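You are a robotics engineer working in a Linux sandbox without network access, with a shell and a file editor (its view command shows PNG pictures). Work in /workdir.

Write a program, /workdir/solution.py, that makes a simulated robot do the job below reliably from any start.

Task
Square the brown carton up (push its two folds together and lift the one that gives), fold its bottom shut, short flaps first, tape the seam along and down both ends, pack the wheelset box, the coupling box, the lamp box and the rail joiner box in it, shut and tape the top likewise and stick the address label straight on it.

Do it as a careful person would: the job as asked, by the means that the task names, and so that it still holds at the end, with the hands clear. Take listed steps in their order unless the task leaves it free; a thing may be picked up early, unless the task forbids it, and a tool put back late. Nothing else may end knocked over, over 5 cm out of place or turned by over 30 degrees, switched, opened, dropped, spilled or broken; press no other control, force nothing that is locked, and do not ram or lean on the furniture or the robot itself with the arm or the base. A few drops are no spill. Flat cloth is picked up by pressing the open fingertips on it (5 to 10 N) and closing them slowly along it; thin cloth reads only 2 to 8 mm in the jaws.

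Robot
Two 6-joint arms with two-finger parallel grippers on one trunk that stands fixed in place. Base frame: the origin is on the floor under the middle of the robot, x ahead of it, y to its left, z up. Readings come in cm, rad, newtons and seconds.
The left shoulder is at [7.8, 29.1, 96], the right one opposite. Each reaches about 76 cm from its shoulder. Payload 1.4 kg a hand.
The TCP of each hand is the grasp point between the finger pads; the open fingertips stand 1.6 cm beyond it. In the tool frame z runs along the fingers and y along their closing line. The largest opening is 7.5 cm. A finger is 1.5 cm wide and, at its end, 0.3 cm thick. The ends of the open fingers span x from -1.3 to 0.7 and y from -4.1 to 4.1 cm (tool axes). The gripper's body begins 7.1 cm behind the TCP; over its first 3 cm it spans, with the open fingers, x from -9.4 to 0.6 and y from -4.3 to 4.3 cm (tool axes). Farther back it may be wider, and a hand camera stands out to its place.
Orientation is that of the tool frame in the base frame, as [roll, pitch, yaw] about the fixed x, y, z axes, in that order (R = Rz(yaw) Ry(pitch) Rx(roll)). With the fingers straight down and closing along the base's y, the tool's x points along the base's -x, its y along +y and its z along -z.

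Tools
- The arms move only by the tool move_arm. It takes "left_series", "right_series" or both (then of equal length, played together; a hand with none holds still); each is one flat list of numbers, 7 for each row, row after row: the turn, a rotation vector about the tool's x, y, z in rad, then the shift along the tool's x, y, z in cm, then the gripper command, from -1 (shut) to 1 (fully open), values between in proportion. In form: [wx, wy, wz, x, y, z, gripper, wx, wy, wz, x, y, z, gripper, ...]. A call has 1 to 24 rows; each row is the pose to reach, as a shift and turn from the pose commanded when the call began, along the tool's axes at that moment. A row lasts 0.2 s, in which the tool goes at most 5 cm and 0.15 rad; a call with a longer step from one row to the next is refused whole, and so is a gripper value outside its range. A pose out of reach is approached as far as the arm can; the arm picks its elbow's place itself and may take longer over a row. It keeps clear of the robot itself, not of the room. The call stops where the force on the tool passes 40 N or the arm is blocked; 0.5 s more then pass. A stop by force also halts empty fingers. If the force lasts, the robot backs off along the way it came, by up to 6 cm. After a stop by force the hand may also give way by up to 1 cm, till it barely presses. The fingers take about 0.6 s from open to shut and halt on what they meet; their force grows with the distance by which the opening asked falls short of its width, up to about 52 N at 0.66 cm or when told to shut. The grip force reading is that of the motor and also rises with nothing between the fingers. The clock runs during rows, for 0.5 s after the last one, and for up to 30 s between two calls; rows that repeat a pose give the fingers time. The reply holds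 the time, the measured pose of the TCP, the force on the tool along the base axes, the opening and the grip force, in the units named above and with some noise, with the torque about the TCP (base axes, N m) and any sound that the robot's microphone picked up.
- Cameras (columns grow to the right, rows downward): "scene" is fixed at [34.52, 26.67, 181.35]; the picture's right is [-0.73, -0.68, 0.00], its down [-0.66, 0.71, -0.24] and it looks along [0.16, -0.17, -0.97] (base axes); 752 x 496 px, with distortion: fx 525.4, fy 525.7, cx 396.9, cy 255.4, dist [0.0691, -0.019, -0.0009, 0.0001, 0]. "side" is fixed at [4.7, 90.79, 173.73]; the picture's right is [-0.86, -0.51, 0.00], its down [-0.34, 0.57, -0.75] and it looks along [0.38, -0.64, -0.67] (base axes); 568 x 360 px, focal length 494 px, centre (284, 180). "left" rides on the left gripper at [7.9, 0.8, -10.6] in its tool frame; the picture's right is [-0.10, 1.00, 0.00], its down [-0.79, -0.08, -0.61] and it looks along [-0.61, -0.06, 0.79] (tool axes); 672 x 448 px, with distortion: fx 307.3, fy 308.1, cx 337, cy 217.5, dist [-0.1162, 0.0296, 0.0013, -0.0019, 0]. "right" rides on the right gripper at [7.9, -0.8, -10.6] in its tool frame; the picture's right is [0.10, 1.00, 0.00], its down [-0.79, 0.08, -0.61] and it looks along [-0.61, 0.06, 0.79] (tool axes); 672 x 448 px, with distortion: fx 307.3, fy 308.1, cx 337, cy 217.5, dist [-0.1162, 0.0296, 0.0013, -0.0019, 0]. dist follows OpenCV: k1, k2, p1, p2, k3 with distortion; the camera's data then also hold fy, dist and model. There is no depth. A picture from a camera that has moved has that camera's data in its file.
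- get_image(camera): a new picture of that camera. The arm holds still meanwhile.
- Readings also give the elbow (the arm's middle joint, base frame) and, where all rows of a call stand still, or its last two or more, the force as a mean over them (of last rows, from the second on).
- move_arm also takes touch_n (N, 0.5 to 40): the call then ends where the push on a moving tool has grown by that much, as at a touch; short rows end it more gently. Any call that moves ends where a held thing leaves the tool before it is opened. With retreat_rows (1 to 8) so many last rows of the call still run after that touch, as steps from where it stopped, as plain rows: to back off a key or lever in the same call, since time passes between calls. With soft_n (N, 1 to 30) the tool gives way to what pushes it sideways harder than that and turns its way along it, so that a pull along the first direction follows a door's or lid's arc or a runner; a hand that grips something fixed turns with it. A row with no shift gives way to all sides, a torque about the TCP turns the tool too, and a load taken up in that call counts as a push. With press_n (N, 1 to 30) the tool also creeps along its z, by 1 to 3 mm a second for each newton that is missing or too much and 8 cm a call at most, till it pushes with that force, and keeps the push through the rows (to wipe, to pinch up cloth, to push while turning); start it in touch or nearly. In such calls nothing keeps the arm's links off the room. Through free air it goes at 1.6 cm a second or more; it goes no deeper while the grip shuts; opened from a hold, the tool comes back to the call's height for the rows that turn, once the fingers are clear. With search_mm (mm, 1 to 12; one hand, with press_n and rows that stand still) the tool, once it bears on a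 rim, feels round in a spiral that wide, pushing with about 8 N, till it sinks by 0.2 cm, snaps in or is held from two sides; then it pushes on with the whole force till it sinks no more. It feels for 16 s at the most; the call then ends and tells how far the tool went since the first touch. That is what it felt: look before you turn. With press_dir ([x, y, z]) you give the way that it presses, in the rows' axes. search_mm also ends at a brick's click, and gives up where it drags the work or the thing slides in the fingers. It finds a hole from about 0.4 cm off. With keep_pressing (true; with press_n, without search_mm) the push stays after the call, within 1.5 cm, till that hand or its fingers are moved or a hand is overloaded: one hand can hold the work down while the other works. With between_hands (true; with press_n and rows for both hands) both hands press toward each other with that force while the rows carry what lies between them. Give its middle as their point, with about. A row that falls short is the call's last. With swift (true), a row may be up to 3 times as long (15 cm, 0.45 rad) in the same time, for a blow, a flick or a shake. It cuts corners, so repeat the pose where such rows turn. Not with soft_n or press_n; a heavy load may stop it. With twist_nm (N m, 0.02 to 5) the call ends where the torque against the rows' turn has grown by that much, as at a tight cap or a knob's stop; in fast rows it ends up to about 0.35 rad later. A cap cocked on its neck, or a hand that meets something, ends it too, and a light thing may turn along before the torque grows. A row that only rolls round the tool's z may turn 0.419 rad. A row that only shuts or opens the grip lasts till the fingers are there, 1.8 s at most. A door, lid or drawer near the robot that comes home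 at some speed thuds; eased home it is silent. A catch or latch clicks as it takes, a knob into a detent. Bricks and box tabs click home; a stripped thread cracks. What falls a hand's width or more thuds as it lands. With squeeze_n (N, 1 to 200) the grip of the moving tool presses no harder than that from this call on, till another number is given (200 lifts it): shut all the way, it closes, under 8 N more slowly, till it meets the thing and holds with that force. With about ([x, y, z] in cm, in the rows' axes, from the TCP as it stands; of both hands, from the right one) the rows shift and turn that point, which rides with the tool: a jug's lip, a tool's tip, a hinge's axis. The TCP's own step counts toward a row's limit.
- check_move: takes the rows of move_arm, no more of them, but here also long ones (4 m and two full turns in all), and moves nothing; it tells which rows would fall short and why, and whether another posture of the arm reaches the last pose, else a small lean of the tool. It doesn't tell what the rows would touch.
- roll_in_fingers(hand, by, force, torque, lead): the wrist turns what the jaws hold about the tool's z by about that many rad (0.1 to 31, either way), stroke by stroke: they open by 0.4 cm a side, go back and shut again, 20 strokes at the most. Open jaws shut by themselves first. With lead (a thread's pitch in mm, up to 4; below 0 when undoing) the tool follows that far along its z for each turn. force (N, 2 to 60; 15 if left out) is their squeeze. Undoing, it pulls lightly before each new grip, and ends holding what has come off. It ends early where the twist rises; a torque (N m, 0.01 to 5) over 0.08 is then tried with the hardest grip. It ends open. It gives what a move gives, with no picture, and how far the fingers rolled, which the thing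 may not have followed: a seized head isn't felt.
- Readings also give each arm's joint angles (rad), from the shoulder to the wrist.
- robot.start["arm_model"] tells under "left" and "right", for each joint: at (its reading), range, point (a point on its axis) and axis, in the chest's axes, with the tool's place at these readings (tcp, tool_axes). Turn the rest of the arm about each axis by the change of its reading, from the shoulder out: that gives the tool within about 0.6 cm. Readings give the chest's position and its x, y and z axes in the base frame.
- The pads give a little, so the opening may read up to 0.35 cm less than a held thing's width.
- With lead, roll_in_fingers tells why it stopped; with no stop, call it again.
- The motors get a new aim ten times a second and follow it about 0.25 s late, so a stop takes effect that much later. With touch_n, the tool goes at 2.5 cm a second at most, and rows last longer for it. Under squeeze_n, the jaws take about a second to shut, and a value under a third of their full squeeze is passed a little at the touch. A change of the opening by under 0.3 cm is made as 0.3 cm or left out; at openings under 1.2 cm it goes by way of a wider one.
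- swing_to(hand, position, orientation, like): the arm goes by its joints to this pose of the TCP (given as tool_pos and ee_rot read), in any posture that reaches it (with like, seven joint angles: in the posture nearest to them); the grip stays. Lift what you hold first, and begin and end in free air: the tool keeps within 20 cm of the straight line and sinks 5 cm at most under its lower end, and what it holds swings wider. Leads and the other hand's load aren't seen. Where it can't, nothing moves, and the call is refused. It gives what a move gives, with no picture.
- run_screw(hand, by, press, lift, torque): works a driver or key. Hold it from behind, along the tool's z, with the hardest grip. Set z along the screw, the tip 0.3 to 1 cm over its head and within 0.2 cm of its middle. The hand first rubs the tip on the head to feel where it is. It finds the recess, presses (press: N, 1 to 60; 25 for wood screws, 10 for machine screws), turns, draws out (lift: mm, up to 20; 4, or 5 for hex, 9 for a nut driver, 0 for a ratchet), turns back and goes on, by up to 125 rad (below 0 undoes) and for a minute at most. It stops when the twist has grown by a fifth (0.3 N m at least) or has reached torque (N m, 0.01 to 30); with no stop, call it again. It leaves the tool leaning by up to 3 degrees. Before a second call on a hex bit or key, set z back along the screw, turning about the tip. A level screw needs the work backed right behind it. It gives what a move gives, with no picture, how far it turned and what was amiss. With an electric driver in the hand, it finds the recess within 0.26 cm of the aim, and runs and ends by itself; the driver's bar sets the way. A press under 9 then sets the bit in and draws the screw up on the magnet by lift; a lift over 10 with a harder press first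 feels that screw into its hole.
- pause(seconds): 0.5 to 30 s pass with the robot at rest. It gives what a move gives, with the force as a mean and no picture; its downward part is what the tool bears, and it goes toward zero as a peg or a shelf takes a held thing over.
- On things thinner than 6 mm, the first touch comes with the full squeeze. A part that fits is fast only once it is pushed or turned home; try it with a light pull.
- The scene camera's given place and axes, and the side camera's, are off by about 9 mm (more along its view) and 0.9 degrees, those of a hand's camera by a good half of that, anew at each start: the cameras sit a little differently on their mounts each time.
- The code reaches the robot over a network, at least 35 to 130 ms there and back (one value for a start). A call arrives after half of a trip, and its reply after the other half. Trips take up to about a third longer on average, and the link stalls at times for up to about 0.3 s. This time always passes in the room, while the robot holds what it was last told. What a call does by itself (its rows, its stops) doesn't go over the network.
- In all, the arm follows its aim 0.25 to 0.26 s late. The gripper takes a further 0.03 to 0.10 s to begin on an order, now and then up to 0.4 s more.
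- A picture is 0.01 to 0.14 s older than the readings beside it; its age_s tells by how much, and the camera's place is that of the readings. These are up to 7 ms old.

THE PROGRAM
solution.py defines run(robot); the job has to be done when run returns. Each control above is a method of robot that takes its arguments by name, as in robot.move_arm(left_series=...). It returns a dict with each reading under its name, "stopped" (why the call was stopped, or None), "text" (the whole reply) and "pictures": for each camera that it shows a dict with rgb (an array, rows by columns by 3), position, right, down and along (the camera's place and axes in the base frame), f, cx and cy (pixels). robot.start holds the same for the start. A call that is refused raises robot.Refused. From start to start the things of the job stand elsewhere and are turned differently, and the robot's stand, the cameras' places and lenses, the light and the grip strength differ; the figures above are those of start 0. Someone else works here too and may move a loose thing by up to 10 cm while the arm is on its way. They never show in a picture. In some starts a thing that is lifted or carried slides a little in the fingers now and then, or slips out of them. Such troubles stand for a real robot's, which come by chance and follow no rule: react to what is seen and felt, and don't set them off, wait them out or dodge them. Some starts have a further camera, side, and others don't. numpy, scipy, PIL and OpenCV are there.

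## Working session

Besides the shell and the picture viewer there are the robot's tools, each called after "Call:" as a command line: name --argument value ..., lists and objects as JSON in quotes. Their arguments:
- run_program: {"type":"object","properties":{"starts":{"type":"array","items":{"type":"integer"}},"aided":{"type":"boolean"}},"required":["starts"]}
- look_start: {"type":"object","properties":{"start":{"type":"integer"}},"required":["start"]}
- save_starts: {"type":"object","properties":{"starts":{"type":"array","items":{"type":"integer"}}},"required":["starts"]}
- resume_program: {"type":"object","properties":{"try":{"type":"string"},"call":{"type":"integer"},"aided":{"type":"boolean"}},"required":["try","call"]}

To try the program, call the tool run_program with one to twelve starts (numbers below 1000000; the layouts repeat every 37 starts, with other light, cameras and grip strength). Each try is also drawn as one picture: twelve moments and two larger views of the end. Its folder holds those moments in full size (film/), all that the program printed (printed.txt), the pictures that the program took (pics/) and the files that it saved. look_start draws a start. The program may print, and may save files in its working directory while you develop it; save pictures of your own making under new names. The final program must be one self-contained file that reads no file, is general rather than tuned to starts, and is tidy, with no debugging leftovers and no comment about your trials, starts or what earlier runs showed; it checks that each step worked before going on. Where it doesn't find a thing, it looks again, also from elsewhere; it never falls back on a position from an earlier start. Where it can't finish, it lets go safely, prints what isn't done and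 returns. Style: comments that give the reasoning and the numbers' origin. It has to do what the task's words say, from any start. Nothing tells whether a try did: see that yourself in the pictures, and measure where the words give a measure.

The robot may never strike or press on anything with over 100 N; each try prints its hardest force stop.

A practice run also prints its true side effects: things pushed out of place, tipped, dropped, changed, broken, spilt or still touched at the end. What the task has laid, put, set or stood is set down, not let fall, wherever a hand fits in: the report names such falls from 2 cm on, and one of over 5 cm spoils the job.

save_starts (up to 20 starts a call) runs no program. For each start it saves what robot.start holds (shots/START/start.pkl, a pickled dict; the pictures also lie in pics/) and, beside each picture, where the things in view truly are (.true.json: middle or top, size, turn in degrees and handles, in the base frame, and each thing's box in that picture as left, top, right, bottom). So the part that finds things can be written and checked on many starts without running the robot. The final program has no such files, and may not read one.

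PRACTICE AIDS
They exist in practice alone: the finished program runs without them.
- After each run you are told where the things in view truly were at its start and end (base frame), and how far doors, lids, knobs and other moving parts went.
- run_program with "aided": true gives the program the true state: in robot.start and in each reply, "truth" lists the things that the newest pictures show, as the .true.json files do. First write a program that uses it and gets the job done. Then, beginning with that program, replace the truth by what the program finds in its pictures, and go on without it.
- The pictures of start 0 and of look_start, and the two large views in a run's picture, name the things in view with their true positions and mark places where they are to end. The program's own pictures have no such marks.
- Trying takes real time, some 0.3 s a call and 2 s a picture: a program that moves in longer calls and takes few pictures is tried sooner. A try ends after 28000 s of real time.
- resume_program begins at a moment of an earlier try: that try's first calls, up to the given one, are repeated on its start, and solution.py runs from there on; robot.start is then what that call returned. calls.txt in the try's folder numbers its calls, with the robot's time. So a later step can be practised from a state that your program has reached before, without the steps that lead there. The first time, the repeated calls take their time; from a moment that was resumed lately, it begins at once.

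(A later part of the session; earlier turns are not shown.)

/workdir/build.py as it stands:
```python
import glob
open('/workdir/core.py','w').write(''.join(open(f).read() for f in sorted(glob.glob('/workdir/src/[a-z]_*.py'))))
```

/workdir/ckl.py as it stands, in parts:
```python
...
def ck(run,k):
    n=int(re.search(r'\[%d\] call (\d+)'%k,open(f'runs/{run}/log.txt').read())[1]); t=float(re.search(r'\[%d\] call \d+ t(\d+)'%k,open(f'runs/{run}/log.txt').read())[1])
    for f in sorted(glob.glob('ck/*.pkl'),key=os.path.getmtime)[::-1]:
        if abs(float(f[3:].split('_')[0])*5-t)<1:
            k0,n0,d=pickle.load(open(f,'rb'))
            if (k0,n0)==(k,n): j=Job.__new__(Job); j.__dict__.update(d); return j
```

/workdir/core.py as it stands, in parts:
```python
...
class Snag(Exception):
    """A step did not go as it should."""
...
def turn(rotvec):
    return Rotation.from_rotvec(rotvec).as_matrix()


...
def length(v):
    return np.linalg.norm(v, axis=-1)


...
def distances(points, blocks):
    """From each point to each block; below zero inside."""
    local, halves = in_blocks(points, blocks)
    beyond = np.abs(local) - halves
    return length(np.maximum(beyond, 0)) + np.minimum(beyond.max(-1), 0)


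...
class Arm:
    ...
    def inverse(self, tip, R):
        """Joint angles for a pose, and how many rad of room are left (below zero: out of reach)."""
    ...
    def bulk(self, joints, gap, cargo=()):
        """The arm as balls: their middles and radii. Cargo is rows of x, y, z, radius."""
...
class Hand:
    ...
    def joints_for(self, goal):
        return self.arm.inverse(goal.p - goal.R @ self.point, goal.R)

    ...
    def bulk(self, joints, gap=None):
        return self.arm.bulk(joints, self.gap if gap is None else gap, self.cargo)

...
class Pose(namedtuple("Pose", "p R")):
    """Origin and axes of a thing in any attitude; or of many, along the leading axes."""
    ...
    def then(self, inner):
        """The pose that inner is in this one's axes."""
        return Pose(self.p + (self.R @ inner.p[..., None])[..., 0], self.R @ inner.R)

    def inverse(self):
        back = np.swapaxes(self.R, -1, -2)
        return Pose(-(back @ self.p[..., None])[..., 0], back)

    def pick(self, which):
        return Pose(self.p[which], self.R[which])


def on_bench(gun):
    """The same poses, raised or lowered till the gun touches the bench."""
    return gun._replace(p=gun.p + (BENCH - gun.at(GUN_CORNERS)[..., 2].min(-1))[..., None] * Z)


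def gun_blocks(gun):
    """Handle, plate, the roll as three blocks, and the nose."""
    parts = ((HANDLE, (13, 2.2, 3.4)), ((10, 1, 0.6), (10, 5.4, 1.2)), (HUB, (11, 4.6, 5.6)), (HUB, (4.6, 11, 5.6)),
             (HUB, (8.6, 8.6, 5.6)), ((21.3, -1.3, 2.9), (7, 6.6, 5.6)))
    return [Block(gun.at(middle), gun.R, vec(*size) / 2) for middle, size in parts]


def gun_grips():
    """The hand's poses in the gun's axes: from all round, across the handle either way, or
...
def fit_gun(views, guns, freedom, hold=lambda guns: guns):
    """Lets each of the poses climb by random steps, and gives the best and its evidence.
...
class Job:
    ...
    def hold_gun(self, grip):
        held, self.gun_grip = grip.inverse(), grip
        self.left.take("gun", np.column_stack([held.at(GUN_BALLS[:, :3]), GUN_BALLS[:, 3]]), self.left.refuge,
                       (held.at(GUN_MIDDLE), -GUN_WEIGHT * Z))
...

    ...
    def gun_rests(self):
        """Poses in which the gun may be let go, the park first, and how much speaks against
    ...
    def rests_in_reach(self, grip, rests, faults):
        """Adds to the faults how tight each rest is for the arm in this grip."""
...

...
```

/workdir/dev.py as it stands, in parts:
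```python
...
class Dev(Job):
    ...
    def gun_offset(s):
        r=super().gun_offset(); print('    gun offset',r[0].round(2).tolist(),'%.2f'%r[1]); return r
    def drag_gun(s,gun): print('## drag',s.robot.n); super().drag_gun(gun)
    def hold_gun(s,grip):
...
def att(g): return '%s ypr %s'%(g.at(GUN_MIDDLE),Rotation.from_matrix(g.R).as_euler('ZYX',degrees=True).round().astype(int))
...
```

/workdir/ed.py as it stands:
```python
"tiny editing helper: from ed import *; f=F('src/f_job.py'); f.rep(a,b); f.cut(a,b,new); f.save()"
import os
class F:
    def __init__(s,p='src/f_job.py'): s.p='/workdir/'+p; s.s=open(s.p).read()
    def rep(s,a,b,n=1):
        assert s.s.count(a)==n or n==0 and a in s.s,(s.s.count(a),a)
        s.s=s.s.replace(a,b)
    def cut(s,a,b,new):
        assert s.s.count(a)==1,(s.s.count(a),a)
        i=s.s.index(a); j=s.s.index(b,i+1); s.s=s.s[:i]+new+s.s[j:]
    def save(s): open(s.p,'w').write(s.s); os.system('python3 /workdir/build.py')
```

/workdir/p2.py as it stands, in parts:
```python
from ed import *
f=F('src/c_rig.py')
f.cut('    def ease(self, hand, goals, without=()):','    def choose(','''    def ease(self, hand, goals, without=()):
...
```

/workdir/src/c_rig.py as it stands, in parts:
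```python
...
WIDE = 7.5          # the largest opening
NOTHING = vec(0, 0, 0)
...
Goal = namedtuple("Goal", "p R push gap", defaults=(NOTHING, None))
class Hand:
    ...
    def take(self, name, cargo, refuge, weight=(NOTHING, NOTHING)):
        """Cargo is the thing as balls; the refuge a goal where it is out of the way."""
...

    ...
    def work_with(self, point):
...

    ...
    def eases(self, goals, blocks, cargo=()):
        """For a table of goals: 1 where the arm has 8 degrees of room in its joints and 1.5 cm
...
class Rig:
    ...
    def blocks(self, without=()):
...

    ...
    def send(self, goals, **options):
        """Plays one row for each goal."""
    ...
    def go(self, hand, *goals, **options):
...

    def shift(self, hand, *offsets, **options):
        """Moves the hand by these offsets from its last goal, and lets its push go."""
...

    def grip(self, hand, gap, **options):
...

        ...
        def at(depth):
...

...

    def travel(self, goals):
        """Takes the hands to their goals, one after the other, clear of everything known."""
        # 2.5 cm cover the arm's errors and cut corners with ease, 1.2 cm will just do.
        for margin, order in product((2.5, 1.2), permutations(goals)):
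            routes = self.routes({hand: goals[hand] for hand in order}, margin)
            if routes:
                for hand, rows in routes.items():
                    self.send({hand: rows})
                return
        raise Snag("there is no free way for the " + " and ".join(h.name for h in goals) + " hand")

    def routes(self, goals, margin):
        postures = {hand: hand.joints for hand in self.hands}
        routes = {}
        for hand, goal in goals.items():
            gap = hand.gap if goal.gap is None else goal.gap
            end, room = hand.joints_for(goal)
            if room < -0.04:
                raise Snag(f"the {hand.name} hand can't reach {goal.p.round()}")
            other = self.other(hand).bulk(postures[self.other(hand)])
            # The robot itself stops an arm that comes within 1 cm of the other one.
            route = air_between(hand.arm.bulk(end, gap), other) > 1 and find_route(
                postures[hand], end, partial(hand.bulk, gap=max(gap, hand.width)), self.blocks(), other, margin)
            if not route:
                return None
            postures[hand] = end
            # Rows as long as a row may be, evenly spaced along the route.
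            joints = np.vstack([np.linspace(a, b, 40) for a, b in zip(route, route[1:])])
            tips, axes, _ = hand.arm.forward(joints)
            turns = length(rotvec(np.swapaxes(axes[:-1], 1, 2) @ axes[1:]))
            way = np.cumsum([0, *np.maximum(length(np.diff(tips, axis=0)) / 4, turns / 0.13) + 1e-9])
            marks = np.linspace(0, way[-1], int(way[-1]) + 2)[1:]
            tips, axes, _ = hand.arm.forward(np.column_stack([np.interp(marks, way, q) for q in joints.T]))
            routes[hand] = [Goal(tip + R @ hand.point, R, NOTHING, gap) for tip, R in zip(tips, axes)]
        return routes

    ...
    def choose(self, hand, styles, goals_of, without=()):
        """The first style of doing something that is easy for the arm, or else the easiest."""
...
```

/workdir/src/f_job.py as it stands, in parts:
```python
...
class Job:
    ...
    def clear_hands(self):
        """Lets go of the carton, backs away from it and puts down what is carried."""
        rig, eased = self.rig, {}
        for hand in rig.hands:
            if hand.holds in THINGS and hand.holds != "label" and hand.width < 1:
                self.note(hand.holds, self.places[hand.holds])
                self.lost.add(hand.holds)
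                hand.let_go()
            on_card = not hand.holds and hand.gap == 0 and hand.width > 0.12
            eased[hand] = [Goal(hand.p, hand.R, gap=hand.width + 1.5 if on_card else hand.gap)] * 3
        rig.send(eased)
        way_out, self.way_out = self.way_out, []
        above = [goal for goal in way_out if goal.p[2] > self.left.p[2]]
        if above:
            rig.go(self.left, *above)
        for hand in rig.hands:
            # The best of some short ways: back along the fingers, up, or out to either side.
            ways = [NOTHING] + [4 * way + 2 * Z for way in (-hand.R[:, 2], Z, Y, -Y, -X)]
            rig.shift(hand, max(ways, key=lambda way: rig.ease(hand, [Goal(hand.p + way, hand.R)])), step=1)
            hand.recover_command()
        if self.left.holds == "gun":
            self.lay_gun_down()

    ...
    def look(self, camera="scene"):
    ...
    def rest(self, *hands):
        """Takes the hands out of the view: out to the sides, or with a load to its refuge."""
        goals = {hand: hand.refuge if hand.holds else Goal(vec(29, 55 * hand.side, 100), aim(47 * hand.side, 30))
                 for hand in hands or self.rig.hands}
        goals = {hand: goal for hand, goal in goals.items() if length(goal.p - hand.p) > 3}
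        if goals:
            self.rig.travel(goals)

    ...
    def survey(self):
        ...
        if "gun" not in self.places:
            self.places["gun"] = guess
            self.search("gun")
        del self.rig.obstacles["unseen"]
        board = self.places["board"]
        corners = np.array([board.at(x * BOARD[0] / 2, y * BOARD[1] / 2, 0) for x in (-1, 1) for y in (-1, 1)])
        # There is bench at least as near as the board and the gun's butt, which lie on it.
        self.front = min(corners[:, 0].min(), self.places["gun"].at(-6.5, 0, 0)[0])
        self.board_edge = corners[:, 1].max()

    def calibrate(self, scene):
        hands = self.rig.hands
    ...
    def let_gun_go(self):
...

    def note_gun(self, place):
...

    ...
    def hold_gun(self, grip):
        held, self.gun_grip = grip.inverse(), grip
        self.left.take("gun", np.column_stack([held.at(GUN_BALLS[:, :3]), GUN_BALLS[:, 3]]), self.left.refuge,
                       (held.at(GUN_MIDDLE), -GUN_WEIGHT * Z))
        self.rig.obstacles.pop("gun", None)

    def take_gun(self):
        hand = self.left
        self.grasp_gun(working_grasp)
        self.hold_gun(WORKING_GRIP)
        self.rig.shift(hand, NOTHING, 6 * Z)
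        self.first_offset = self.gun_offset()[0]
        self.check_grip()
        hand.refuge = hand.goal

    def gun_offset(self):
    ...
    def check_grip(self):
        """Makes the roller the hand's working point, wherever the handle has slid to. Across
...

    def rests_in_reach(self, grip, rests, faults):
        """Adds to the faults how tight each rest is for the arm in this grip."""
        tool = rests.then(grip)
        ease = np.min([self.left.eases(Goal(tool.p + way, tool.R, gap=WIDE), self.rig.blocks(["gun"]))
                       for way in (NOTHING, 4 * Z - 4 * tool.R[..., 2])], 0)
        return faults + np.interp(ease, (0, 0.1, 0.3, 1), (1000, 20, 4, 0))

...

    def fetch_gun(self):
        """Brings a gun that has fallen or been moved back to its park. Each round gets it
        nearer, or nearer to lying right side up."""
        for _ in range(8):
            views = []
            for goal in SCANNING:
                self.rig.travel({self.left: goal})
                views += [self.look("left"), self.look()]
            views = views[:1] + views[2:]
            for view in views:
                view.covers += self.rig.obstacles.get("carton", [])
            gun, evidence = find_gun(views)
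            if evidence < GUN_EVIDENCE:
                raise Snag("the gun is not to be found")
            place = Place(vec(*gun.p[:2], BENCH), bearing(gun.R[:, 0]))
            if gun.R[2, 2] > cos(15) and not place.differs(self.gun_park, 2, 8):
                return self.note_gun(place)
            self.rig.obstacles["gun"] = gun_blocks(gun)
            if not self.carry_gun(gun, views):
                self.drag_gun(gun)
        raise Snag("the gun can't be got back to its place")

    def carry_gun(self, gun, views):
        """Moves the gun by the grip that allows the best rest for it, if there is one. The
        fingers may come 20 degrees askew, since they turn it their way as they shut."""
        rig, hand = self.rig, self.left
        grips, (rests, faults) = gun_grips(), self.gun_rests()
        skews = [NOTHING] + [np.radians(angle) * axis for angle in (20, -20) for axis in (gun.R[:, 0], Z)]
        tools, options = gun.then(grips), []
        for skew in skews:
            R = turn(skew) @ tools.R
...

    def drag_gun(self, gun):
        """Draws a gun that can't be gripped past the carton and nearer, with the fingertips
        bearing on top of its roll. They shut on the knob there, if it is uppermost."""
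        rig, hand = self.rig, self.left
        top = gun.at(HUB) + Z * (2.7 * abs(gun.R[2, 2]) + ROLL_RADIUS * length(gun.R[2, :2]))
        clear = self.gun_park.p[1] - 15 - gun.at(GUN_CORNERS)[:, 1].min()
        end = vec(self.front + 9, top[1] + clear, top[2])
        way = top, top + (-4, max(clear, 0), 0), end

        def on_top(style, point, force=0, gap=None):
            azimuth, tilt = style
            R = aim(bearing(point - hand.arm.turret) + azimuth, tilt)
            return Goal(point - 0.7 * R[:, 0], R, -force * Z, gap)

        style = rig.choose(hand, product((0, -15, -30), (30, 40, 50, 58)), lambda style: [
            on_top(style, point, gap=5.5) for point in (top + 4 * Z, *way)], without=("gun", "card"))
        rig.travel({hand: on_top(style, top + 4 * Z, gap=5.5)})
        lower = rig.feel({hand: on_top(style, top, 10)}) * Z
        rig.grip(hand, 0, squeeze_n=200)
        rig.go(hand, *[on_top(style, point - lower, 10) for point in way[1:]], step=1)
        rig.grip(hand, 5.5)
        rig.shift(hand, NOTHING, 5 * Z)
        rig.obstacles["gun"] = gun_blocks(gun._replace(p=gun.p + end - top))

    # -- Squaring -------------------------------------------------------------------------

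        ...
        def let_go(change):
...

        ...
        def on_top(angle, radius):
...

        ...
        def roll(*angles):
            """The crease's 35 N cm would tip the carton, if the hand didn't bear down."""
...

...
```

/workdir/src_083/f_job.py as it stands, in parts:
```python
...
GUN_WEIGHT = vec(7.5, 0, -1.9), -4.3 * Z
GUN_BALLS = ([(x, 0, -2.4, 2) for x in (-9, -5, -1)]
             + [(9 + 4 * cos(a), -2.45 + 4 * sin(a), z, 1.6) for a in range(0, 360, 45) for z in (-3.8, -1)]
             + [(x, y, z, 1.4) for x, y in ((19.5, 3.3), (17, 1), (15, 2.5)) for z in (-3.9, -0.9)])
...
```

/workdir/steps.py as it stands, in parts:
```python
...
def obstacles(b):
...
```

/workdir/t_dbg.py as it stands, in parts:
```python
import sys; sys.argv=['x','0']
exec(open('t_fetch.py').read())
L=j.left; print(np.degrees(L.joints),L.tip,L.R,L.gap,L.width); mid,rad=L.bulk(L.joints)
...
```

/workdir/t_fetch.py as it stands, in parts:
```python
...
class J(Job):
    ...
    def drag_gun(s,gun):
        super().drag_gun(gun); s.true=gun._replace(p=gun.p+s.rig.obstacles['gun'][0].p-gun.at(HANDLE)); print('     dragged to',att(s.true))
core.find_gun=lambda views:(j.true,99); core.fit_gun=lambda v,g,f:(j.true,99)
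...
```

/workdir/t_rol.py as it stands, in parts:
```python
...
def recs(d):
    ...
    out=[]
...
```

Call:
resume_program --try "084_start2" --call 193 --aided true

```text
start 2: the program crashed; ended at 540 s after 16 calls; force stops 0; side effects: pk gun is still touched; picture: runs/086_start2/film.png
truly, at the start (base frame, cm): brown carton middle [50.9, 20.3, 80.2], turned -89.0 degrees; wheelset box middle [45.9, -12.6, 83.1], turned -2.0 degrees; brown carton inside top [46.9, 20.3, 87.6], turned -89.0 degrees; coupling box middle [45.5, -22.0, 82.6], turned 0.0 degrees; lamp box middle [56.2, -12.9, 82.8], turned -4.0 degrees; rail joiner box middle [55.6, -22.3, 82.7], turned -4.0 degrees; address label middle [67.7, -18.0, 88.9], turned -92.0 degrees; spares board middle [56.7, -17.7, 80.7], turned -92.0 degrees; brown carton back bottom flap middle [42.8, 5.7, 81.1], turned to 0.0 degrees (shut 90.0, open 0.0); brown carton right bottom flap middle [43.2, 2.5, 80.4], turned to -0.0 degrees (shut 90.0, open 0.0); brown carton front bottom flap middle [42.6, 20.2, 80.2], turned to 0.0 degrees (shut 90.0, open 0.0); brown carton left bottom flap middle [43.0, 23.5, 80.8], turned to 0.0 degrees (shut 90.0, open 0.0); label feeder middle [70.3, -18.1, 85.1], turned -92.0 degrees; brown carton back wall middle [51.0, 5.8, 81.1], turned to 178.0 degrees (shut 90.0, open 0.0); brown carton right wall middle [51.1, 2.5, 80.4], turned to 2.0 degrees (shut 90.0, open 0.0); brown carton left wall middle [50.9, 23.6, 80.8], turned to 2.0 degrees (shut 90.0, open 0.0)
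truly, at the end (base frame, cm): brown carton middle [39.4, 16.1, 91.9], turned -109.0 degrees; wheelset box middle [45.9, -12.6, 83.1], turned -2.0 degrees; brown carton inside top [46.5, 13.7, 95.9], turned -109.0 degrees; coupling box middle [45.5, -22.0, 82.6], turned 0.0 degrees; lamp box middle [56.2, -12.9, 82.8], turned -4.0 degrees; rail joiner box middle [55.6, -22.3, 82.7], turned -4.0 degrees; address label middle [67.7, -18.0, 88.9], turned -92.0 degrees; red tape gun middle [60.8, 26.8, 90.3], turned 129.0 degrees; brown carton left wall middle [49.9, 23.8, 91.9], turned to 89.9 degrees (shut 90.0, open 0.0); brown carton left bottom flap middle [48.7, 20.3, 96.3], turned to 87.1 degrees (shut 90.0, open 0.0); brown carton left top flap middle [49.9, 23.8, 84.0], turned to -0.0 degrees (shut 90.0, open 0.0); brown carton back wall middle [53.5, 11.3, 91.9], turned to 90.1 degrees (shut 90.0, open 0.0); brown carton back bottom flap middle [50.7, 12.3, 98.7], turned to 52.2 degrees (shut 90.0, open 0.0); brown carton front bottom flap middle [42.2, 15.2, 98.7], turned to 52.2 degrees (shut 90.0, open 0.0); brown carton back top flap middle [53.5, 11.3, 83.6], turned to 0.5 degrees (shut 90.0, open 0.0); brown carton front top flap middle [39.5, 16.1, 83.6], turned to 1.1 degrees (shut 90.0, open 0.0)
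truly, parts that move: brown carton back bottom flap turns from 90 (shut) to 0 (open) degrees: 0 at the start, -0.3 to 90.3 on the way, 52.2 at the end; brown carton right bottom flap turns from 90 (shut) to 0 (open) degrees: -0 at the start, -0.6 to 136.1 on the way, 87.1 at the end; brown carton front bottom flap turns from 90 (shut) to 0 (open) degrees: 0 at the start, -0.6 to 90.3 on the way, 52.2 at the end; brown carton left bottom flap turns from 90 (shut) to 0 (open) degrees: 0 at the start, -0.4 to 136.6 on the way, 87.1 at the end; brown carton back wall turns from 90 (shut) to 0 (open) degrees: 178 at the start, 45 to 178 on the way, 90.1 at the end; brown carton right wall turns from 90 (shut) to 0 (open) degrees: 2 at the start, 2 to 135 on the way, 89.9 at the end; brown carton left wall turns from 90 (shut) to 0 (open) degrees: 2 at the start, 2 to 135 on the way, 89.9 at the end; brown carton right top flap turns from 90 (shut) to 0 (open) degrees: -0 at the start, -0 to -0 on the way, 0 at the end
oal(hand.p + way, hand.R)])), step=1)
    ~~~~~~~~~^^^^^^^^^^^^^^^^^^^^^^^^^^^^^^^^^^^^^^^^^^^^^^^^^^^^^^^^^^^^^^^^^^^^^^^^^^^^^^^^^^^^^^^
  File "/workdir/core.py", line 504, in shift
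    self.go(hand, *[Goal(p + offset, R) for offset in offsets], **options)
    ~~~~~~~^^^^^^^^^^^^^^^^^^^^^^^^^^^^^^^^^^^^^^^^^^^^^^^^^^^^^^^^^^^^^^^
  File "/workdir/core.py", line 499, in go
    self.move({hand: goals}, **options)
    ~~~~~~~~~^^^^^^^^^^^^^^^^^^^^^^^^^^
  File "/workdir/core.py", line 496, in move
    self.send({hand: rows[1:] for hand, rows in goals.items()}, **options)
    ~~~~~~~~~^^^^^^^^^^^^^^^^^^^^^^^^^^^^^^^^^^^^^^^^^^^^^^^^^^^^^^^^^^^^^
  File "/workdir/dev.py", line 88, in _send
    try: return _orig(rig,goals,**kw)
                ~~~~~^^^^^^^^^^^^^^^^
  File "/workdir/core.py", line 449, in send
    ahead = {hand: hand.command_for(goal) for hand, goal in zip(goals, step)}
                   ~~~~~~~~~~~~~~~~^^^^^^
  File "/workdir/core.py", line 389, in command_for
    raise Snag(f"the {self.name} hand can't reach {goal.p.round()}")
core.Snag: the left hand can't reach [57. 31. 98.]

The above exception was the direct cause of the following exception:

Traceback (most recent call last):
  File "/workdir/dev.py", line 127, in go_
    try: job.attempt(step) if hasattr(job,'attempt') else step()
         ~~~~~~~~~~~^^^^^^
  File "/workdir/core.py", line 1387, in attempt
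    raise Snag(str(snag)) from snag
core.Snag: the left hand can't reach [57. 31. 98.]

During handling of the above exception, another exception occurred:

Traceback (most recent call last):
  File "solution.py", line 3, in run
    def run(robot): dev.go(robot,x8.Rec)
                    ~~~~~~^^^^^^^^^^^^^^
  File "/workdir/dev.py", line 110, in go
    try: go_(robot,*a,**k)
         ~~~^^^^^^^^^^^^^^
  File "/workdir/dev.py", line 130, in go_
    if hasattr(job,'give_up'): job.give_up()
                               ~~~~~~~~~~~^^
  File "/workdir/core.py", line 1423, in give_up
    wind_down()
    ~~~~~~~~~^^
  File "/workdir/core.py", line 1443, in rest
    goals = {hand: goal for hand, goal in goals.items() if length(goal.p - hand.p) > 3}
                                                                  ^^^^^^
AttributeError: 'NoneType' object has no attribute 'p'
```

```bash
cd /workdir; cut -c1-260 runs/086_start2/log.txt | head -40; ls runs/086_start2; python3 tr.py 0 400 086_start2 | cut -c1-220 | tail -20
```

```text
[7] call 193 t478 recover
## find_gun 199: ev 69 [58.3 28.9 87.3] ypr [130 -20 -91] | true [59.1 28.4 87.3] ypr [128 -21 -90] off 1.0 cm 2 deg
## fit_gun 201: ev 102 [59.6 28.5 86.1] ypr [131 -27 -91] | true [59.1 28.4 87.3] ypr [128 -21 -90] off 1.3 cm 7 deg
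## carry 203 grip [14.8  0.7  2.9] [-0.7  0.7  0. ] width 5.46
Once more, since there is no free way for the left hand.
   snag at call 204
Once more, since the left hand can't reach [56. 31. 97.].
   snag at call 205
Once more, since the left hand can't reach [57. 31. 97.].
   snag at call 206
Once more, since the left hand can't reach [57. 31. 97.].
   snag at call 207
FAILED at call 208 Snag("the left hand can't reach [57. 31. 98.]") ['attempt:1387']
   snag at call 208
While letting go: the left hand can't reach [57. 31. 98.].
calls.txt
film
film.png
log.txt
look_195.pkl
look_196.pkl
look_198.pkl
look_199.pkl
look_201.pkl
pics
printed.txt
solution.py
trace.pkl
194 travel:552 L(-26.0,21.9,14.3) e(0.1,0.1,0.1) r(-0,0,0) F(0,-0,0) w7.50 | (0.0,-0.1,0.0) y0 s-0 n52 f52 l87 r87
197 travel:552 L(-26.3,34.4,15.2) e(0.0,0.0,0.1) r(0,0,0) F(-0,-1,-1) w7.50 | (0.0,-0.1,0.0) y0 s-0 n52 fnan l87 rnan
200 travel:552 L(0.5,20.6,2.3) e(-0.0,-0.2,0.1) r(0,-0,0) F(0,0,2) w7.50 | (0.0,-0.1,0.1) y1 s-0 n52 f52 l87 rnan
202 carry_gun:1771 L(4.5,19.2,-4.7) e(-0.0,-0.1,0.1) r(0,-0,0) F(-0,-0,0) w7.50 | (0.0,-0.1,0.1) y1 s-0 n52 f52 l87 rnan
203 carry_gun:1772 L(4.5,19.3,-4.7) e(-0.0,-0.1,0.1) r(0,0,0) F(2,0,2) w5.46 | (0.0,-0.1,0.1) y1 s-0 n52 f52 l87 rnan
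204 carry_gun:1777 L(4.8,19.4,-0.5) e(0.2,0.0,0.3) r(0,-1,-0) F(-0,-1,-4) w5.44 | (0.0,-0.1,0.1) y1 s-0 n52 f52 l87 rnan
205 clear_hands:1400 L(4.9,19.3,-0.3) e(0.2,-0.1,0.2) r(0,-0,-0) F(-4,-0,-5) w5.42 R(6.1,-70.6,8.2) e(-0.0,0.0,-0.0) r(0,-0,-0) F(1,-0,-1) w3.60 | (0.0,-0.1,0.1) y1 s-0 n52 f52 l87 rnan
205 clear_hands:1408 L(4.9,19.3,-0.3) e(1.4,-0.6,-5.6) r(0,-0,-0) F(-4,-0,-5) w5.42 | (0.0,-0.1,0.1) y1 s-0 n52 f52 l87 rnan
206 clear_hands:1400 L(5.1,19.4,-0.2) e(0.2,0.1,0.2) r(0,-1,0) F(1,0,-3) w5.42 R(6.1,-70.6,8.2) e(-0.0,-0.0,-0.0) r(0,-0,-0) F(1,-0,-0) w3.60 | (0.0,-0.1,0.1) y1 s-0 n52 f52 l87 rnan
206 clear_hands:1408 L(5.1,19.4,-0.2) e(1.4,-0.5,-5.6) r(0,-1,0) F(1,0,-3) w5.42 | (0.0,-0.1,0.1) y1 s-0 n52 f52 l87 rnan
207 clear_hands:1400 L(5.4,19.3,0.3) e(0.3,-0.0,0.5) r(0,-1,-0) F(4,2,-2) w5.42 R(6.1,-70.6,8.2) e(0.0,0.0,0.0) r(0,0,0) F(1,-0,-1) w3.60 | (0.0,-0.1,0.1) y1 s-0 n52 f52 l87 rnan
207 clear_hands:1408 L(5.4,19.3,0.3) e(1.5,-0.6,-5.3) r(0,-1,-0) F(4,2,-2) w5.42 | (0.0,-0.1,0.1) y1 s-0 n52 f52 l87 rnan
208 clear_hands:1400 L(5.6,19.4,0.5) e(0.2,0.0,0.2) r(0,-0,-0) F(1,0,-3) w5.42 R(6.1,-70.6,8.2) e(-0.0,0.0,0.0) r(-0,0,0) F(-0,1,0) w3.60 | (0.0,-0.1,0.1) y1 s-0 n52 f52 l87 rnan
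208 clear_hands:1408 L(5.6,19.4,0.5) e(1.5,-0.5,-5.5) r(0,-0,-0) F(1,0,-3) w5.42 | (0.0,-0.1,0.1) y1 s-0 n52 f52 l87 rnan
209 clear_hands:1400 L(5.8,19.3,0.7) e(0.2,-0.0,0.2) r(0,-0,-0) F(2,1,-3) w5.42 R(6.1,-70.6,8.2) e(0.0,0.0,0.0) r(0,0,0) F(-1,1,-0) w3.60 | (0.0,-0.1,0.1) y1 s-0 n52 f52 l87 rnan
209 clear_hands:1408 L(5.8,19.3,0.7) e(1.5,-0.5,-5.5) r(0,-0,-0) F(2,1,-3) w5.42 | (0.0,-0.1,0.1) y1 s-0 n52 f52 l87 rnan
```

View /workdir/runs/086_start2/film.png

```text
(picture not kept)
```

```bash
cd /workdir; python3 mont.py 2>/dev/null; cat mont.py; ls runs/086_start2/pics | tail; ls runs/083_start14/ | head -3
```

```text
import sys,glob
from PIL import Image, ImageDraw
def mont(files,out,cols=2,w=672):
    ims=[Image.open(f).convert('RGB') for f in files]
    ims=[im.resize((w,int(im.height*w/im.width)),Image.LANCZOS) for im in ims]
    h=max(i.height for i in ims); rows=(len(ims)+cols-1)//cols
    W=Image.new('RGB',(w*cols,h*rows))
    for i,(im,f) in enumerate(zip(ims,files)):
        ImageDraw.Draw(im).text((4,4),f.split('/')[-1],fill=(255,255,0)); W.paste(im,((i%cols)*w,(i//cols)*h))
    W.save(out)
if __name__=='__main__':
    mont(sys.argv[3:],'/workdir/v/m.png',int(sys.argv[1]),int(sys.argv[2]))
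234_left.json
234_left.png
235_scene.json
235_scene.png
237_left.json
237_left.png
238_scene.json
238_scene.png
240_left.json
240_left.png
calls.txt
film
film.png
```

View /workdir/start0/pics/000_side.png

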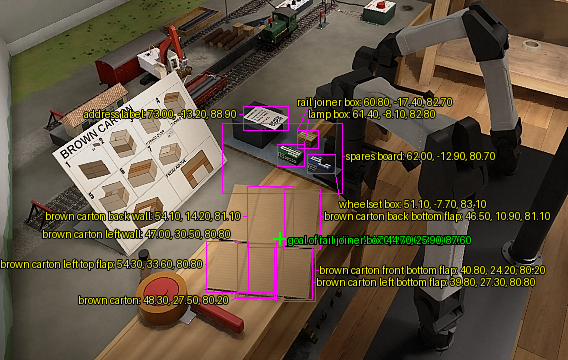

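```bash
cd /workdir; cat ckl.py; cat > t_r1.py <<'E'
from ckl import *
import time
from t_rol import recs
j=ck('084_start2',7); r=[x for x in recs('runs/086_start2') if x['n']==204][0]; h=j.left
h.tip,h.R=r['hands']['l']['tip'],r['hands']['l']['R']; h.joints,room=h.arm.inverse(h.tip,h.R); h.goal=Goal(h.tip,h.R); h.gap=0; h.width=5.4
print(np.degrees(h.joints),room)
G=gun_grips(); k=[k for k in range(len(G.p)) if length(G.p[k]-(14.8,.7,2.9))<.1 and length(G.R[k,:,2]-(-.7,.7,0))<.1]; print(k)
for kk in k:
    j.hold_gun(G.pick(kk)); g=Pose(h.tip,h.R).then(j.gun_grip.inverse()); print(g.at(GUN_MIDDLE),Rotation.from_matrix(g.R).as_euler('ZYX',degrees=True))
    if abs(Rotation.from_matrix(g.R).as_euler('ZYX',degrees=True)[2]+90)<10: break
m,rad=h.bulk(h.joints,5.4)
for n,b in j.rig.obstacles.items(): print(n,(distances(m,b)-rad[:,None]).min())
rests,faults=j.gun_rests(); f=j.rests_in_reach(j.gun_grip,rests,faults)
for b in np.argsort(f)[:25]:
    p,R=rests.pick(b).then(j.gun_grip); q,room=h.joints_for(Goal(p+5*Z,R))
    print('%.0f'%f[b],rests.pick(b).at(GUN_MIDDLE),Rotation.from_matrix(rests.R[b]).as_euler('ZYX',degrees=True),np.degrees(q),'%.2f'%room)
E
python3 t_r1.py
```

```text
"load the checkpoint of a try at a step"
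import os,glob,re; from dev import *
def ck(run,k):
    n=int(re.search(r'\[%d\] call (\d+)'%k,open(f'runs/{run}/log.txt').read())[1]); t=float(re.search(r'\[%d\] call \d+ t(\d+)'%k,open(f'runs/{run}/log.txt').read())[1])
    for f in sorted(glob.glob('ck/*.pkl'),key=os.path.getmtime)[::-1]:
        if abs(float(f[3:].split('_')[0])*5-t)<1:
            k0,n0,d=pickle.load(open(f,'rb'))
            if (k0,n0)==(k,n): j=Job.__new__(Job); j.__dict__.update(d); return j
[ -1.1  53.8  37.1  75.5  78.7 -48.3] -0.0035115743424080394
[210, 211]
[55.7 31.8 88.7] [-52.9 -63.7 -86.5]
bench -8.121282266258262
trunk 19.41454610967744
card -0.227889844629531
board 33.49994046484902
label 36.49986734290669
wheelset box 36.88332122080393
coupling box 45.88447934472648
lamp box 36.145911509097836
rail joiner box 45.44373744641633
carton 3.1895183597446803
65 [46.6 46.  85.5] [-102.    0.  -25.] [  3.3  21.  148.8 -58.5 129.  -93.1] 0.43
66 [46.6 53.  85.5] [-102.    0.  -25.] [-10.6  22.4 148.  -61.9 115.9 -98.8] 0.34
67 [51.6 46.  85.5] [-122.    0.  -25.] [  -6.9   22.3  149.3  -64.6  100.4 -104.1] 0.24
68 [51.6 60.  85.5] [-62.   0. -25.] [-10.4  47.7  91.  -12.6 152.3 -73.8] 0.45
69 [46.6 60.  85.5] [-82.   0. -25.] [-14.8  30.8 129.2 -48.2 130.7 -92.2] 0.45
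70 [51.6 53.  85.5] [-102.    0.  -25.] [ -9.   28.4 135.8 -55.5 117.4 -98.2] 0.35
70 [46.6 60.  85.5] [-102.    0.  -25.] [ -23.4   25.3  143.   -61.1  103.8 -103. ] 0.26
71 [51.6 53.  85.5] [-122.    0.  -25.] [ -20.2   24.3  145.2  -62.6   87.8 -108.1] 0.17
73 [51.6 60.  85.5] [-82.   0. -25.] [-13.   37.4 115.9 -40.9 132.4 -91.3] 0.46
74 [51.6 60.  85.5] [-102.    0.  -25.] [ -20.2   30.9  131.3  -54.8  106.9 -102. ] 0.28
76 [51.6 60.  85.5] [-122.    0.  -25.] [ -31.6   27.9  137.4  -57.9   76.9 -111.6] 0.11
80 [46.6 53.  87.3] [-102.    0.  -45.] [  -9.2   12.2  138.6  -26.8  120.6 -105.5] 0.22
82 [46.6 53.  87.3] [-82.   0. -45.] [ -4.   23.1 119.   -4.8 139.8 -84.5] 0.58
83 [51.6 53.  87.3] [-82.   0. -45.] [ -3.4  32.  104.6   1.  140.2 -83.9] 0.59
83 [46.6 60.  87.3] [-82.   0. -45.] [-14.5  25.  118.  -12.8 132.3 -94.7] 0.41
84 [51.6 53.  87.3] [-102.    0.  -45.] [  -7.9   20.8  126.3  -22.6  121.7 -104.7] 0.23
85 [51.6 60.  87.3] [-62.   0. -45.] [-11.   50.1  70.4  30.  147.4 -67.6] 0.41
85 [51.6 46.  87.3] [-122.    0.  -45.] [  -4.6   11.2  141.2  -31.7  107.6 -114.5] 0.06
87 [46.6 60.  87.3] [-102.    0.  -45.] [ -21.4   15.8  134.8  -29.4  110.3 -112.8] 0.09
87 [51.6 60.  87.3] [-82.   0. -45.] [-12.8  33.5 103.7  -6.1 133.6 -93.2] 0.43
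89 [51.6 60.  87.3] [-102.    0.  -45.] [ -18.6   23.7  122.7  -24.7  112.8 -111.2] 0.12
90 [51.6 53.  87.3] [-62.   0. -45.] [ -3.   50.8  67.7  43.3 150.6 -54.1] 0.36
127 [46.6 53.  85.5] [-82.   0. -25.] [ -3.7  28.5 131.6 -43.8 140.8 -85.9] 0.56
185 [46.6 53.  88.1] [-82.   0. -85.] [ -4.5  38.4  81.4  57.8 137.4 -83.8] 0.53
188 [46.6 53.  88.1] [-102.    0.  -85.] [  -5.9   20.2  110.9   26.7  133.  -112.6] 0.09
```

```bash
cd /workdir; python3 - <<'E'
from ed import *
f=F('src/f_job.py')
f.rep("""            ways = [NOTHING] + [4 * way + 2 * Z for way in (-hand.R[:, 2], Z, Y, -Y, -X)]
            rig.shift(hand, max(ways, key=lambda way: rig.ease(hand, [Goal(hand.p + way, hand.R)])), step=1)
""","""            ways = [Goal(hand.p + 4 * way + 2 * Z, hand.R) for way in (-hand.R[:, 2], Z, Y, -Y, -X)]
            ways = [Goal(hand.p, hand.R)] + [goal for goal in ways if hand.joints_for(goal)[1] > 0]
            rig.go(hand, max(ways, key=lambda goal: rig.ease(hand, [goal])), step=1)
""")
f.rep("""        self.board_edge = corners[:, 1].max()
""","""        self.board_edge = corners[:, 1].max()
        self.rig.obstacles["card"] = [Block(vec(max(self.front + 48, 80), 25, 95), LEVEL, vec(15, 27, 15))]
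""")
f.rep("""        self.left.take("gun", np.column_stack([held.at(GUN_BALLS[:, :3]), GUN_BALLS[:, 3]]), self.left.refuge,
                       (held.at(GUN_MIDDLE), -GUN_WEIGHT * Z))
""","""        self.left.take("gun", np.column_stack([held.at(GUN_BALLS[:, :3]), GUN_BALLS[:, 3]]), None,
                       (held.at(GUN_MIDDLE), -GUN_WEIGHT * Z))
""")
f.rep("""        self.check_grip()
        hand.refuge = hand.goal
""","""        self.check_grip()
""")
f.cut("    def rests_in_reach(self","    def fetch_gun(self",'''    def rests_in_reach(self, grip, joints, rests, faults):
        """Adds to the faults how tight each rest is for the arm in this grip, and how far
        the arm has to swing from these joint angles."""
        tool = rests.then(grip)
        ease = np.min([self.left.eases(Goal(tool.p + way, tool.R, gap=WIDE), self.rig.blocks(["gun"]))
                       for way in (NOTHING, 4 * Z - 4 * tool.R[..., 2])], 0)
        swing = np.abs(self.left.joints_for(tool)[0] - joints) @ LEVERS
        return faults + np.interp(ease, (0, 0.1, 0.3, 1), (1000, 20, 4, 0)) + 0.15 * swing

    def lay_gun_down(self):
        """At the best rest that there is a way to, or else right where it is."""
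        rig, hand = self.rig, self.left
        hand.work_with(NOTHING)
        rests, faults = self.gun_rests()
        faults = self.rests_in_reach(self.gun_grip, hand.joints, rests, faults)
        rest = on_bench(Pose(hand.tip, hand.R).then(self.gun_grip.inverse()))
        for best in np.argsort(faults)[:min((faults < 500).sum(), 12):3]:
            p, R = rests.pick(best).then(self.gun_grip)
            if rig.try_travel({hand: Goal(p + 5 * Z, R)}):
                rest = rests.pick(best)
                break
        p, R = rest.then(self.gun_grip)
        rig.go(hand, Goal(p + 0.5 * Z, R), step=0.8)
        hand.let_go()
        rig.obstacles["gun"] = gun_blocks(rest)
        rig.go(hand, Goal(p, R))
        self.let_gun_go()
        if length(rest.p - self.gun_park.p) < 0.1:
            self.note_gun(self.gun_park)

''')
f.rep("""            if not self.carry_gun(gun, views):
                self.drag_gun(gun)
        raise Snag("the gun can't be got back to its place")
""","""            fault, grip, skew = self.best_gun_grip(gun)
            if not (fault > 75 and self.drag_gun(gun)):
                if fault > 500:
                    break
                self.carry_gun(gun, views, grip, skew)
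        raise Snag("the gun can't be got back to its place")
""")
f.cut("    def carry_gun(self","    def drag_gun(self",'''    def best_gun_grip(self, gun):
        """The grip that allows the best rest, what speaks against it, and how far the fingers
        are turned from it. They may come 20 degrees askew: they turn the gun as they shut."""
        rig, hand = self.rig, self.left
        grips, (rests, faults) = gun_grips(), self.gun_rests()
        tools, options = gun.then(grips), [(np.inf, None, None)]
        for skew in [NOTHING] + [np.radians(angle) * axis for angle in (20, -20) for axis in (gun.R[:, 0], Z)]:
            R = turn(skew) @ tools.R
            ease = np.min([hand.eases(Goal(tools.p - back * R[..., 2], R, gap=WIDE), rig.blocks(["card"]))
                           for back in (0, 2, 4, 7)], 0)
            joints, room = hand.joints_for(Goal(tools.p + 4 * Z, R))
            # The farther a grip is from the centre of mass, the sooner the gun droops in it.
            options += [(30 * length(skew) + 25 * (1 - ease[k]) + length(grips.p[k] - GUN_MIDDLE)
                         + self.rests_in_reach(grips.pick(k), joints[k], rests, faults).min(), grips.pick(k), turn(skew))
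                        for k in np.flatnonzero((ease > 0.15) & (room > 0.03))]
        return min(options, key=lambda option: option[0])

    def carry_gun(self, gun, views, grip, skew):
        rig, hand = self.rig, self.left

        def near(back):
            p, R = gun.then(grip)
            return Goal(p - back * skew @ R[:, 2], skew @ R, gap=WIDE)

        rig.travel({hand: near(7)})
        gun, _ = fit_gun(views + [self.look("left")], gun.pick((None,)), (0.5, 0.5, 0.5, 0.1, 0.05, 0.05))
        rig.go(hand, near(4), near(0), step=1)
        rig.grip(hand, 0, squeeze_n=200)
        if hand.width < 1.5:
            return self.let_gun_go()
        self.hold_gun(grip)
        rig.shift(hand, NOTHING, 4 * Z, step=1)
        self.lay_gun_down()

''')
f.rep('''        """Draws a gun that can't be gripped past the carton and nearer, with the fingertips
        bearing on top of its roll. They shut on the knob there, if it is uppermost."""''','''        """Draws the gun past the carton and nearer, with the fingertips bearing on top of its
        roll; they shut on the knob there, if it is uppermost. Gives whether that can be done."""''')
f.rep("""        style = rig.choose(hand, product((0, -15, -30), (30, 40, 50, 58)), lambda style: [
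            on_top(style, point, gap=5.5) for point in (top + 4 * Z, *way)], without=("gun", "card"))
""","""        def goals(style):
            return [on_top(style, point, gap=5.5) for point in (top + 4 * Z, *way)]

        style = rig.choose(hand, product((0, -15, -30), (30, 40, 50, 58)), goals, without=("gun", "card"))
        if length(end - top) < 6 or rig.ease(hand, goals(style), without=("gun", "card")) < -0.5:
            return False
""")
f.rep("""        rig.obstacles["gun"] = gun_blocks(gun._replace(p=gun.p + end - top))
""","""        rig.obstacles["gun"] = gun_blocks(gun._replace(p=gun.p + end - top))
        return True
""")
f.rep('''        """Takes the hands out of the view: out to the sides, or with a load to its refuge."""
        goals = {hand: hand.refuge if hand.holds else Goal(vec(29, 55 * hand.side, 100), aim(47 * hand.side, 30))
                 for hand in hands or self.rig.hands}
        goals = {hand: goal for hand, goal in goals.items() if length(goal.p - hand.p) > 3}''','''        """Takes the hands out of the view: out to the sides, or with a load to its refuge."""
        goals = {hand: hand.refuge if hand.holds else Goal(vec(29, 55 * hand.side, 100), aim(47 * hand.side, 30))
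                 for hand in hands or self.rig.hands}
        goals = {hand: goal for hand, goal in goals.items() if goal and length(goal.p - hand.p) > 3}''')
f.save()
f=F('src/c_rig.py')
f.cut("    def travel(self, goals):","    def routes(self",'''    def travel(self, goals):
        """Takes the hands to their goals, one after the other, clear of everything known."""
        if not self.try_travel(goals):
            raise Snag("there is no free way for the " + " and ".join(h.name for h in goals) + " hand")

    def try_travel(self, goals):
        # 2.5 cm cover the arm's errors and cut corners with ease, 1.2 cm will just do.
        for margin, order in product((2.5, 1.2), permutations(goals)):
            routes = self.routes({hand: goals[hand] for hand in order}, margin)
            if routes:
                for hand, rows in routes.items():
                    self.send({hand: rows})
                return True
        return False

''')
f.rep("""            if room < -0.04:
                raise Snag(f"the {hand.name} hand can't reach {goal.p.round()}")
            other =""","""            if room < -0.04:
                return None
            other =""")
f.rep('''raise Snag("there is no free way for the " + " and ".join(h.name for h in goals) + " hand")''','''raise Snag("there is no way for " + " and ".join(
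                f"the {hand.name} hand to {goal.p.round()}" for hand, goal in goals.items()))''')
f.save()
E
grep -n "refuge" src/f_job.py
```

```text
148:        """Takes the hands out of the view: out to the sides, or with a load to its refuge."""
149:        goals = {hand: hand.refuge if hand.holds else Goal(vec(29, 55 * hand.side, 100), aim(47 * hand.side, 30))
1125:        # Its refuge is over the bench to the left of the carton, where it hides nothing.
```

```bash
cd /workdir; python3 - <<'E'
from ed import *
f=F('src/f_job.py')
f.rep("""GUN_BALLS[:, 3]]), None,
""","""GUN_BALLS[:, 3]]), self.left.refuge,
""")
f.rep("""        self.first_offset = self.gun_offset()[0]
        self.check_grip()
""","""        self.first_offset = self.gun_offset()[0]
        self.check_grip()
        hand.refuge = hand.goal
""")
f.save()
f=F('t_fetch.py')
f.rep("super().drag_gun(gun); s.true","\n        if not super().drag_gun(gun): return False\n        s.true")
f.rep("print('     dragged to',att(s.true))","print('     dragged to',att(s.true)); return True\n    def best_gun_grip(s,gun): r=super().best_gun_grip(gun); print('     fault %.0f'%r[0],end=''); return r")
f.save()
f=F('dev.py')
f.rep("print('## drag',s.robot.n); super().drag_gun(gun)","r=super().drag_gun(gun); print('## drag',s.robot.n,r); return r")
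f.save()
E
python3 build.py; (python3 t_fetch.py 0 1 2 3 4 5 6 > d0.txt 2>&1 & python3 t_fetch.py 7 8 9 10 11 12 13 > d1.txt 2>&1; wait); cat d0.txt d1.txt | cut -c1-150
```

```text
2 front 36 carton [46.5 13.8 91.8] park [44.6 50.  80. ] mid [59.1 28.4 87.3] yaw 128 pitch -21 roll -90
     fault 111     dragged to mid [46.4 49.9 87.3] yaw 128 pitch -21 roll -90
     fault 60     grip [3.1 0.  1.4] z [-0.3  0.  -1. ] -> let go at mid [43.  61.4 82.4] yaw 98 pitch 0 roll 0
   12 s, rows 176, worst room 0.06
4 front 40 carton [48.  13.9 91.8] park [49.3 50.  80. ] mid [49.1 36.5 83.3] yaw 36 pitch -4 roll 178
     fault 205     dragged to mid [46.6 46.5 83.3] yaw 36 pitch -4 roll 178
     fault 203     grip [4.6 0.  4. ] z [0.7 0.  0.7] -> let go at mid [51.3 53.  88. ] yaw 78 pitch 15 roll 100
     fault 62     grip [11.2  4.2  2.9] z [ 0.7 -0.7  0. ] -> let go at mid [51.3 53.  84.1] yaw 98 pitch -0 roll 25
     fault 20     grip [0.  0.  1.3] z [ 0.  0. -1.] -> let go at mid [47.7 61.4 82.4] yaw 98 pitch 0 roll 0
   17 s, rows 312, worst room 0.17
8 front 40 carton [49.  14.2 91.8] park [46. 50. 80.] mid [55.5 38.6 82.4] yaw 7 pitch 0 roll 0
     fault 25     grip [0.  0.  1.3] z [ 0.  0. -1.] -> let go at mid [44.4 61.4 82.4] yaw 98 pitch 0 roll 0
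   2 s, rows 89, worst room 0.16
13 front 35 carton [45.5 13.8 91.8] park [44.3 50.  80. ] mid [ 35.5 -11.3  89.7] yaw -126 pitch 48 roll -90
     fault 103     dragged to mid [43.5 46.3 89.7] yaw -126 pitch 48 roll -90
     fault 83     grip [11.8  0.3  2.9] z [0.5 0.9 0. ] -> let go at mid [46.3 46.  85.5] yaw -102 pitch 0 roll -25
     fault 24     grip [3.1 0.  1.4] z [-0.3  0.  -1. ] -> let go at mid [42.7 61.4 82.4] yaw 98 pitch -0 roll -0
   11 s, rows 319, worst room 0.04
15 front 35 carton [45.8 14.2 91.8] park [44.1 50.  80. ] mid [55.3 32.5 88.4] yaw 72 pitch 40 roll -90
     fault 98     dragged to mid [44.7 49.1 88.4] yaw 72 pitch 40 roll -90
     fault 31     grip [1.1 0.  1.8] z [ 0.7  0.  -0.7] -> let go at mid [40.6 60.9 82.4] yaw 108 pitch 0 roll -0
   12 s, rows 158, worst room 0.26
17 front 35 carton [45.8 13.8 91.8] park [44.1 50.  80. ] mid [55.8 31.1 87.3] yaw 106 pitch -21 roll -90
     fault inf     dragged to mid [45.2 52.1 87.3] yaw 106 pitch -21 roll -90
     fault 57     grip [3.1 0.  1.4] z [-0.3  0.  -1. ] -> let go at mid [42.5 61.4 82.4] yaw 98 pitch -0 roll -0
   7 s, rows 167, worst room 0.04
18 front 35 carton [45.5 13.4 91.8] park [44.2 52.  80. ] mid [57.6 52.6 87.3] yaw 171 pitch -21 roll -90
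     fault 72     grip [2.7 0.  1.5] z [-0.5  0.  -0.9] -> let go at mid [46.2 48.  82.4] yaw 103 pitch 0 roll 0
     fault 20     grip [0.  0.  1.3] z [ 0.  0. -1.] -> let go at mid [41.7 63.2 82.4] yaw 103 pitch 0 roll -0
   11 s, rows 167, worst room 0.16
23 front 35 carton [45.7 13.4 91.8] park [44.2 50.  80. ] mid [51.6 61.4 82.4] yaw 168 pitch 0 roll 0
     fault inf     dragged to mid [46.1 42.5 82.4] yaw 168 pitch 0 roll 0
     fault 24     grip [3.1 0.  1.4] z [-0.3  0.  -1. ] -> let go at mid [42.6 61.4 82.4] yaw 98 pitch 0 roll -0
   4 s, rows 158, worst room 0.04
26 front 35 carton [45.7 13.6 91.8] park [44. 50. 80.] mid [42.  35.5 82.9] yaw 5 pitch -13 roll 90
     fault 59     grip [11.2  4.2  2.9] z [ 0.7 -0.7  0. ] -> let go at mid [46.  53.  84.1] yaw 98 pitch -0 roll 25
     fault 18     grip [0.  0.  1.3] z [ 0.  0. -1.] -> let go at mid [42.3 61.4 82.4] yaw 98 pitch 0 roll 0
   10 s, rows 168, worst room 0.19
0 front 41 carton [47.6 13.9 91.8] park [48.4 50.  80. ] mid [59.  35.1 84.5] yaw 125 pitch -0 roll 90
     fault 64     grip [14.2  4.6  2.9] z [-0.5 -0.9  0. ] -> let go at mid [51.9 53.  84.1] yaw 98 pitch 0 roll 25
     fault 24     grip [0.  0.  1.3] z [ 0.  0. -1.] -> let go at mid [46.8 61.4 82.4] yaw 98 pitch 0 roll 0
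   5 s, rows 168, worst room 0.11
6 front 35 carton [45.5 14.1 91.8] park [44.3 50.  80. ] mid [59.6 15.2 83.1] yaw -130 pitch 0 roll -180
     fault inf   SNAG the gun can't be got back to its place ['fetch_gun']
   1 s, rows 14, worst room 0.29
17 front 35 carton [45.8 13.8 91.8] park [44.1 50.  80. ] mid [74.2 28.5 82.4] yaw 94 pitch 0 roll 0
     fault inf     dragged to mid [46.6 53.  82.4] yaw 94 pitch 0 roll 0
     fault 18     grip [0.  0.  1.3] z [ 0.  0. -1.] -> let go at mid [42.5 61.4 82.4] yaw 98 pitch 0 roll 0
   7 s, rows 188, worst room 0.14
17 front 35 carton [45.8 13.8 91.8] park [44.1 50.  80. ] mid [71.8 35.1 82.4] yaw 106 pitch 0 roll 0
     fault inf     dragged to mid [46.8 52.6 82.4] yaw 106 pitch 0 roll 0
     fault 18     grip [0.  0.  1.3] z [ 0.  0. -1.] -> let go at mid [42.5 61.4 82.4] yaw 98 pitch 0 roll 0
   6 s, rows 178, worst room 0.30
18 front 35 carton [45.5 13.4 91.8] park [44.2 52.  80. ] mid [65.5 49.  82.4] yaw 180 pitch 0 roll 0
     fault inf     dragged to mid [45.7 45.  82.4] yaw 180 pitch 0 roll 0
     fault 42     grip [3.1 0.  1.4] z [-0.3  0.  -1. ] -> let go at mid [46.2 48.  82.4] yaw 103 pitch 0 roll -0
     fault 20     grip [0.  0.  1.3] z [ 0.  0. -1.] -> let go at mid [41.7 63.2 82.4] yaw 103 pitch 0 roll -0
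   8 s, rows 224, worst room 0.11
```

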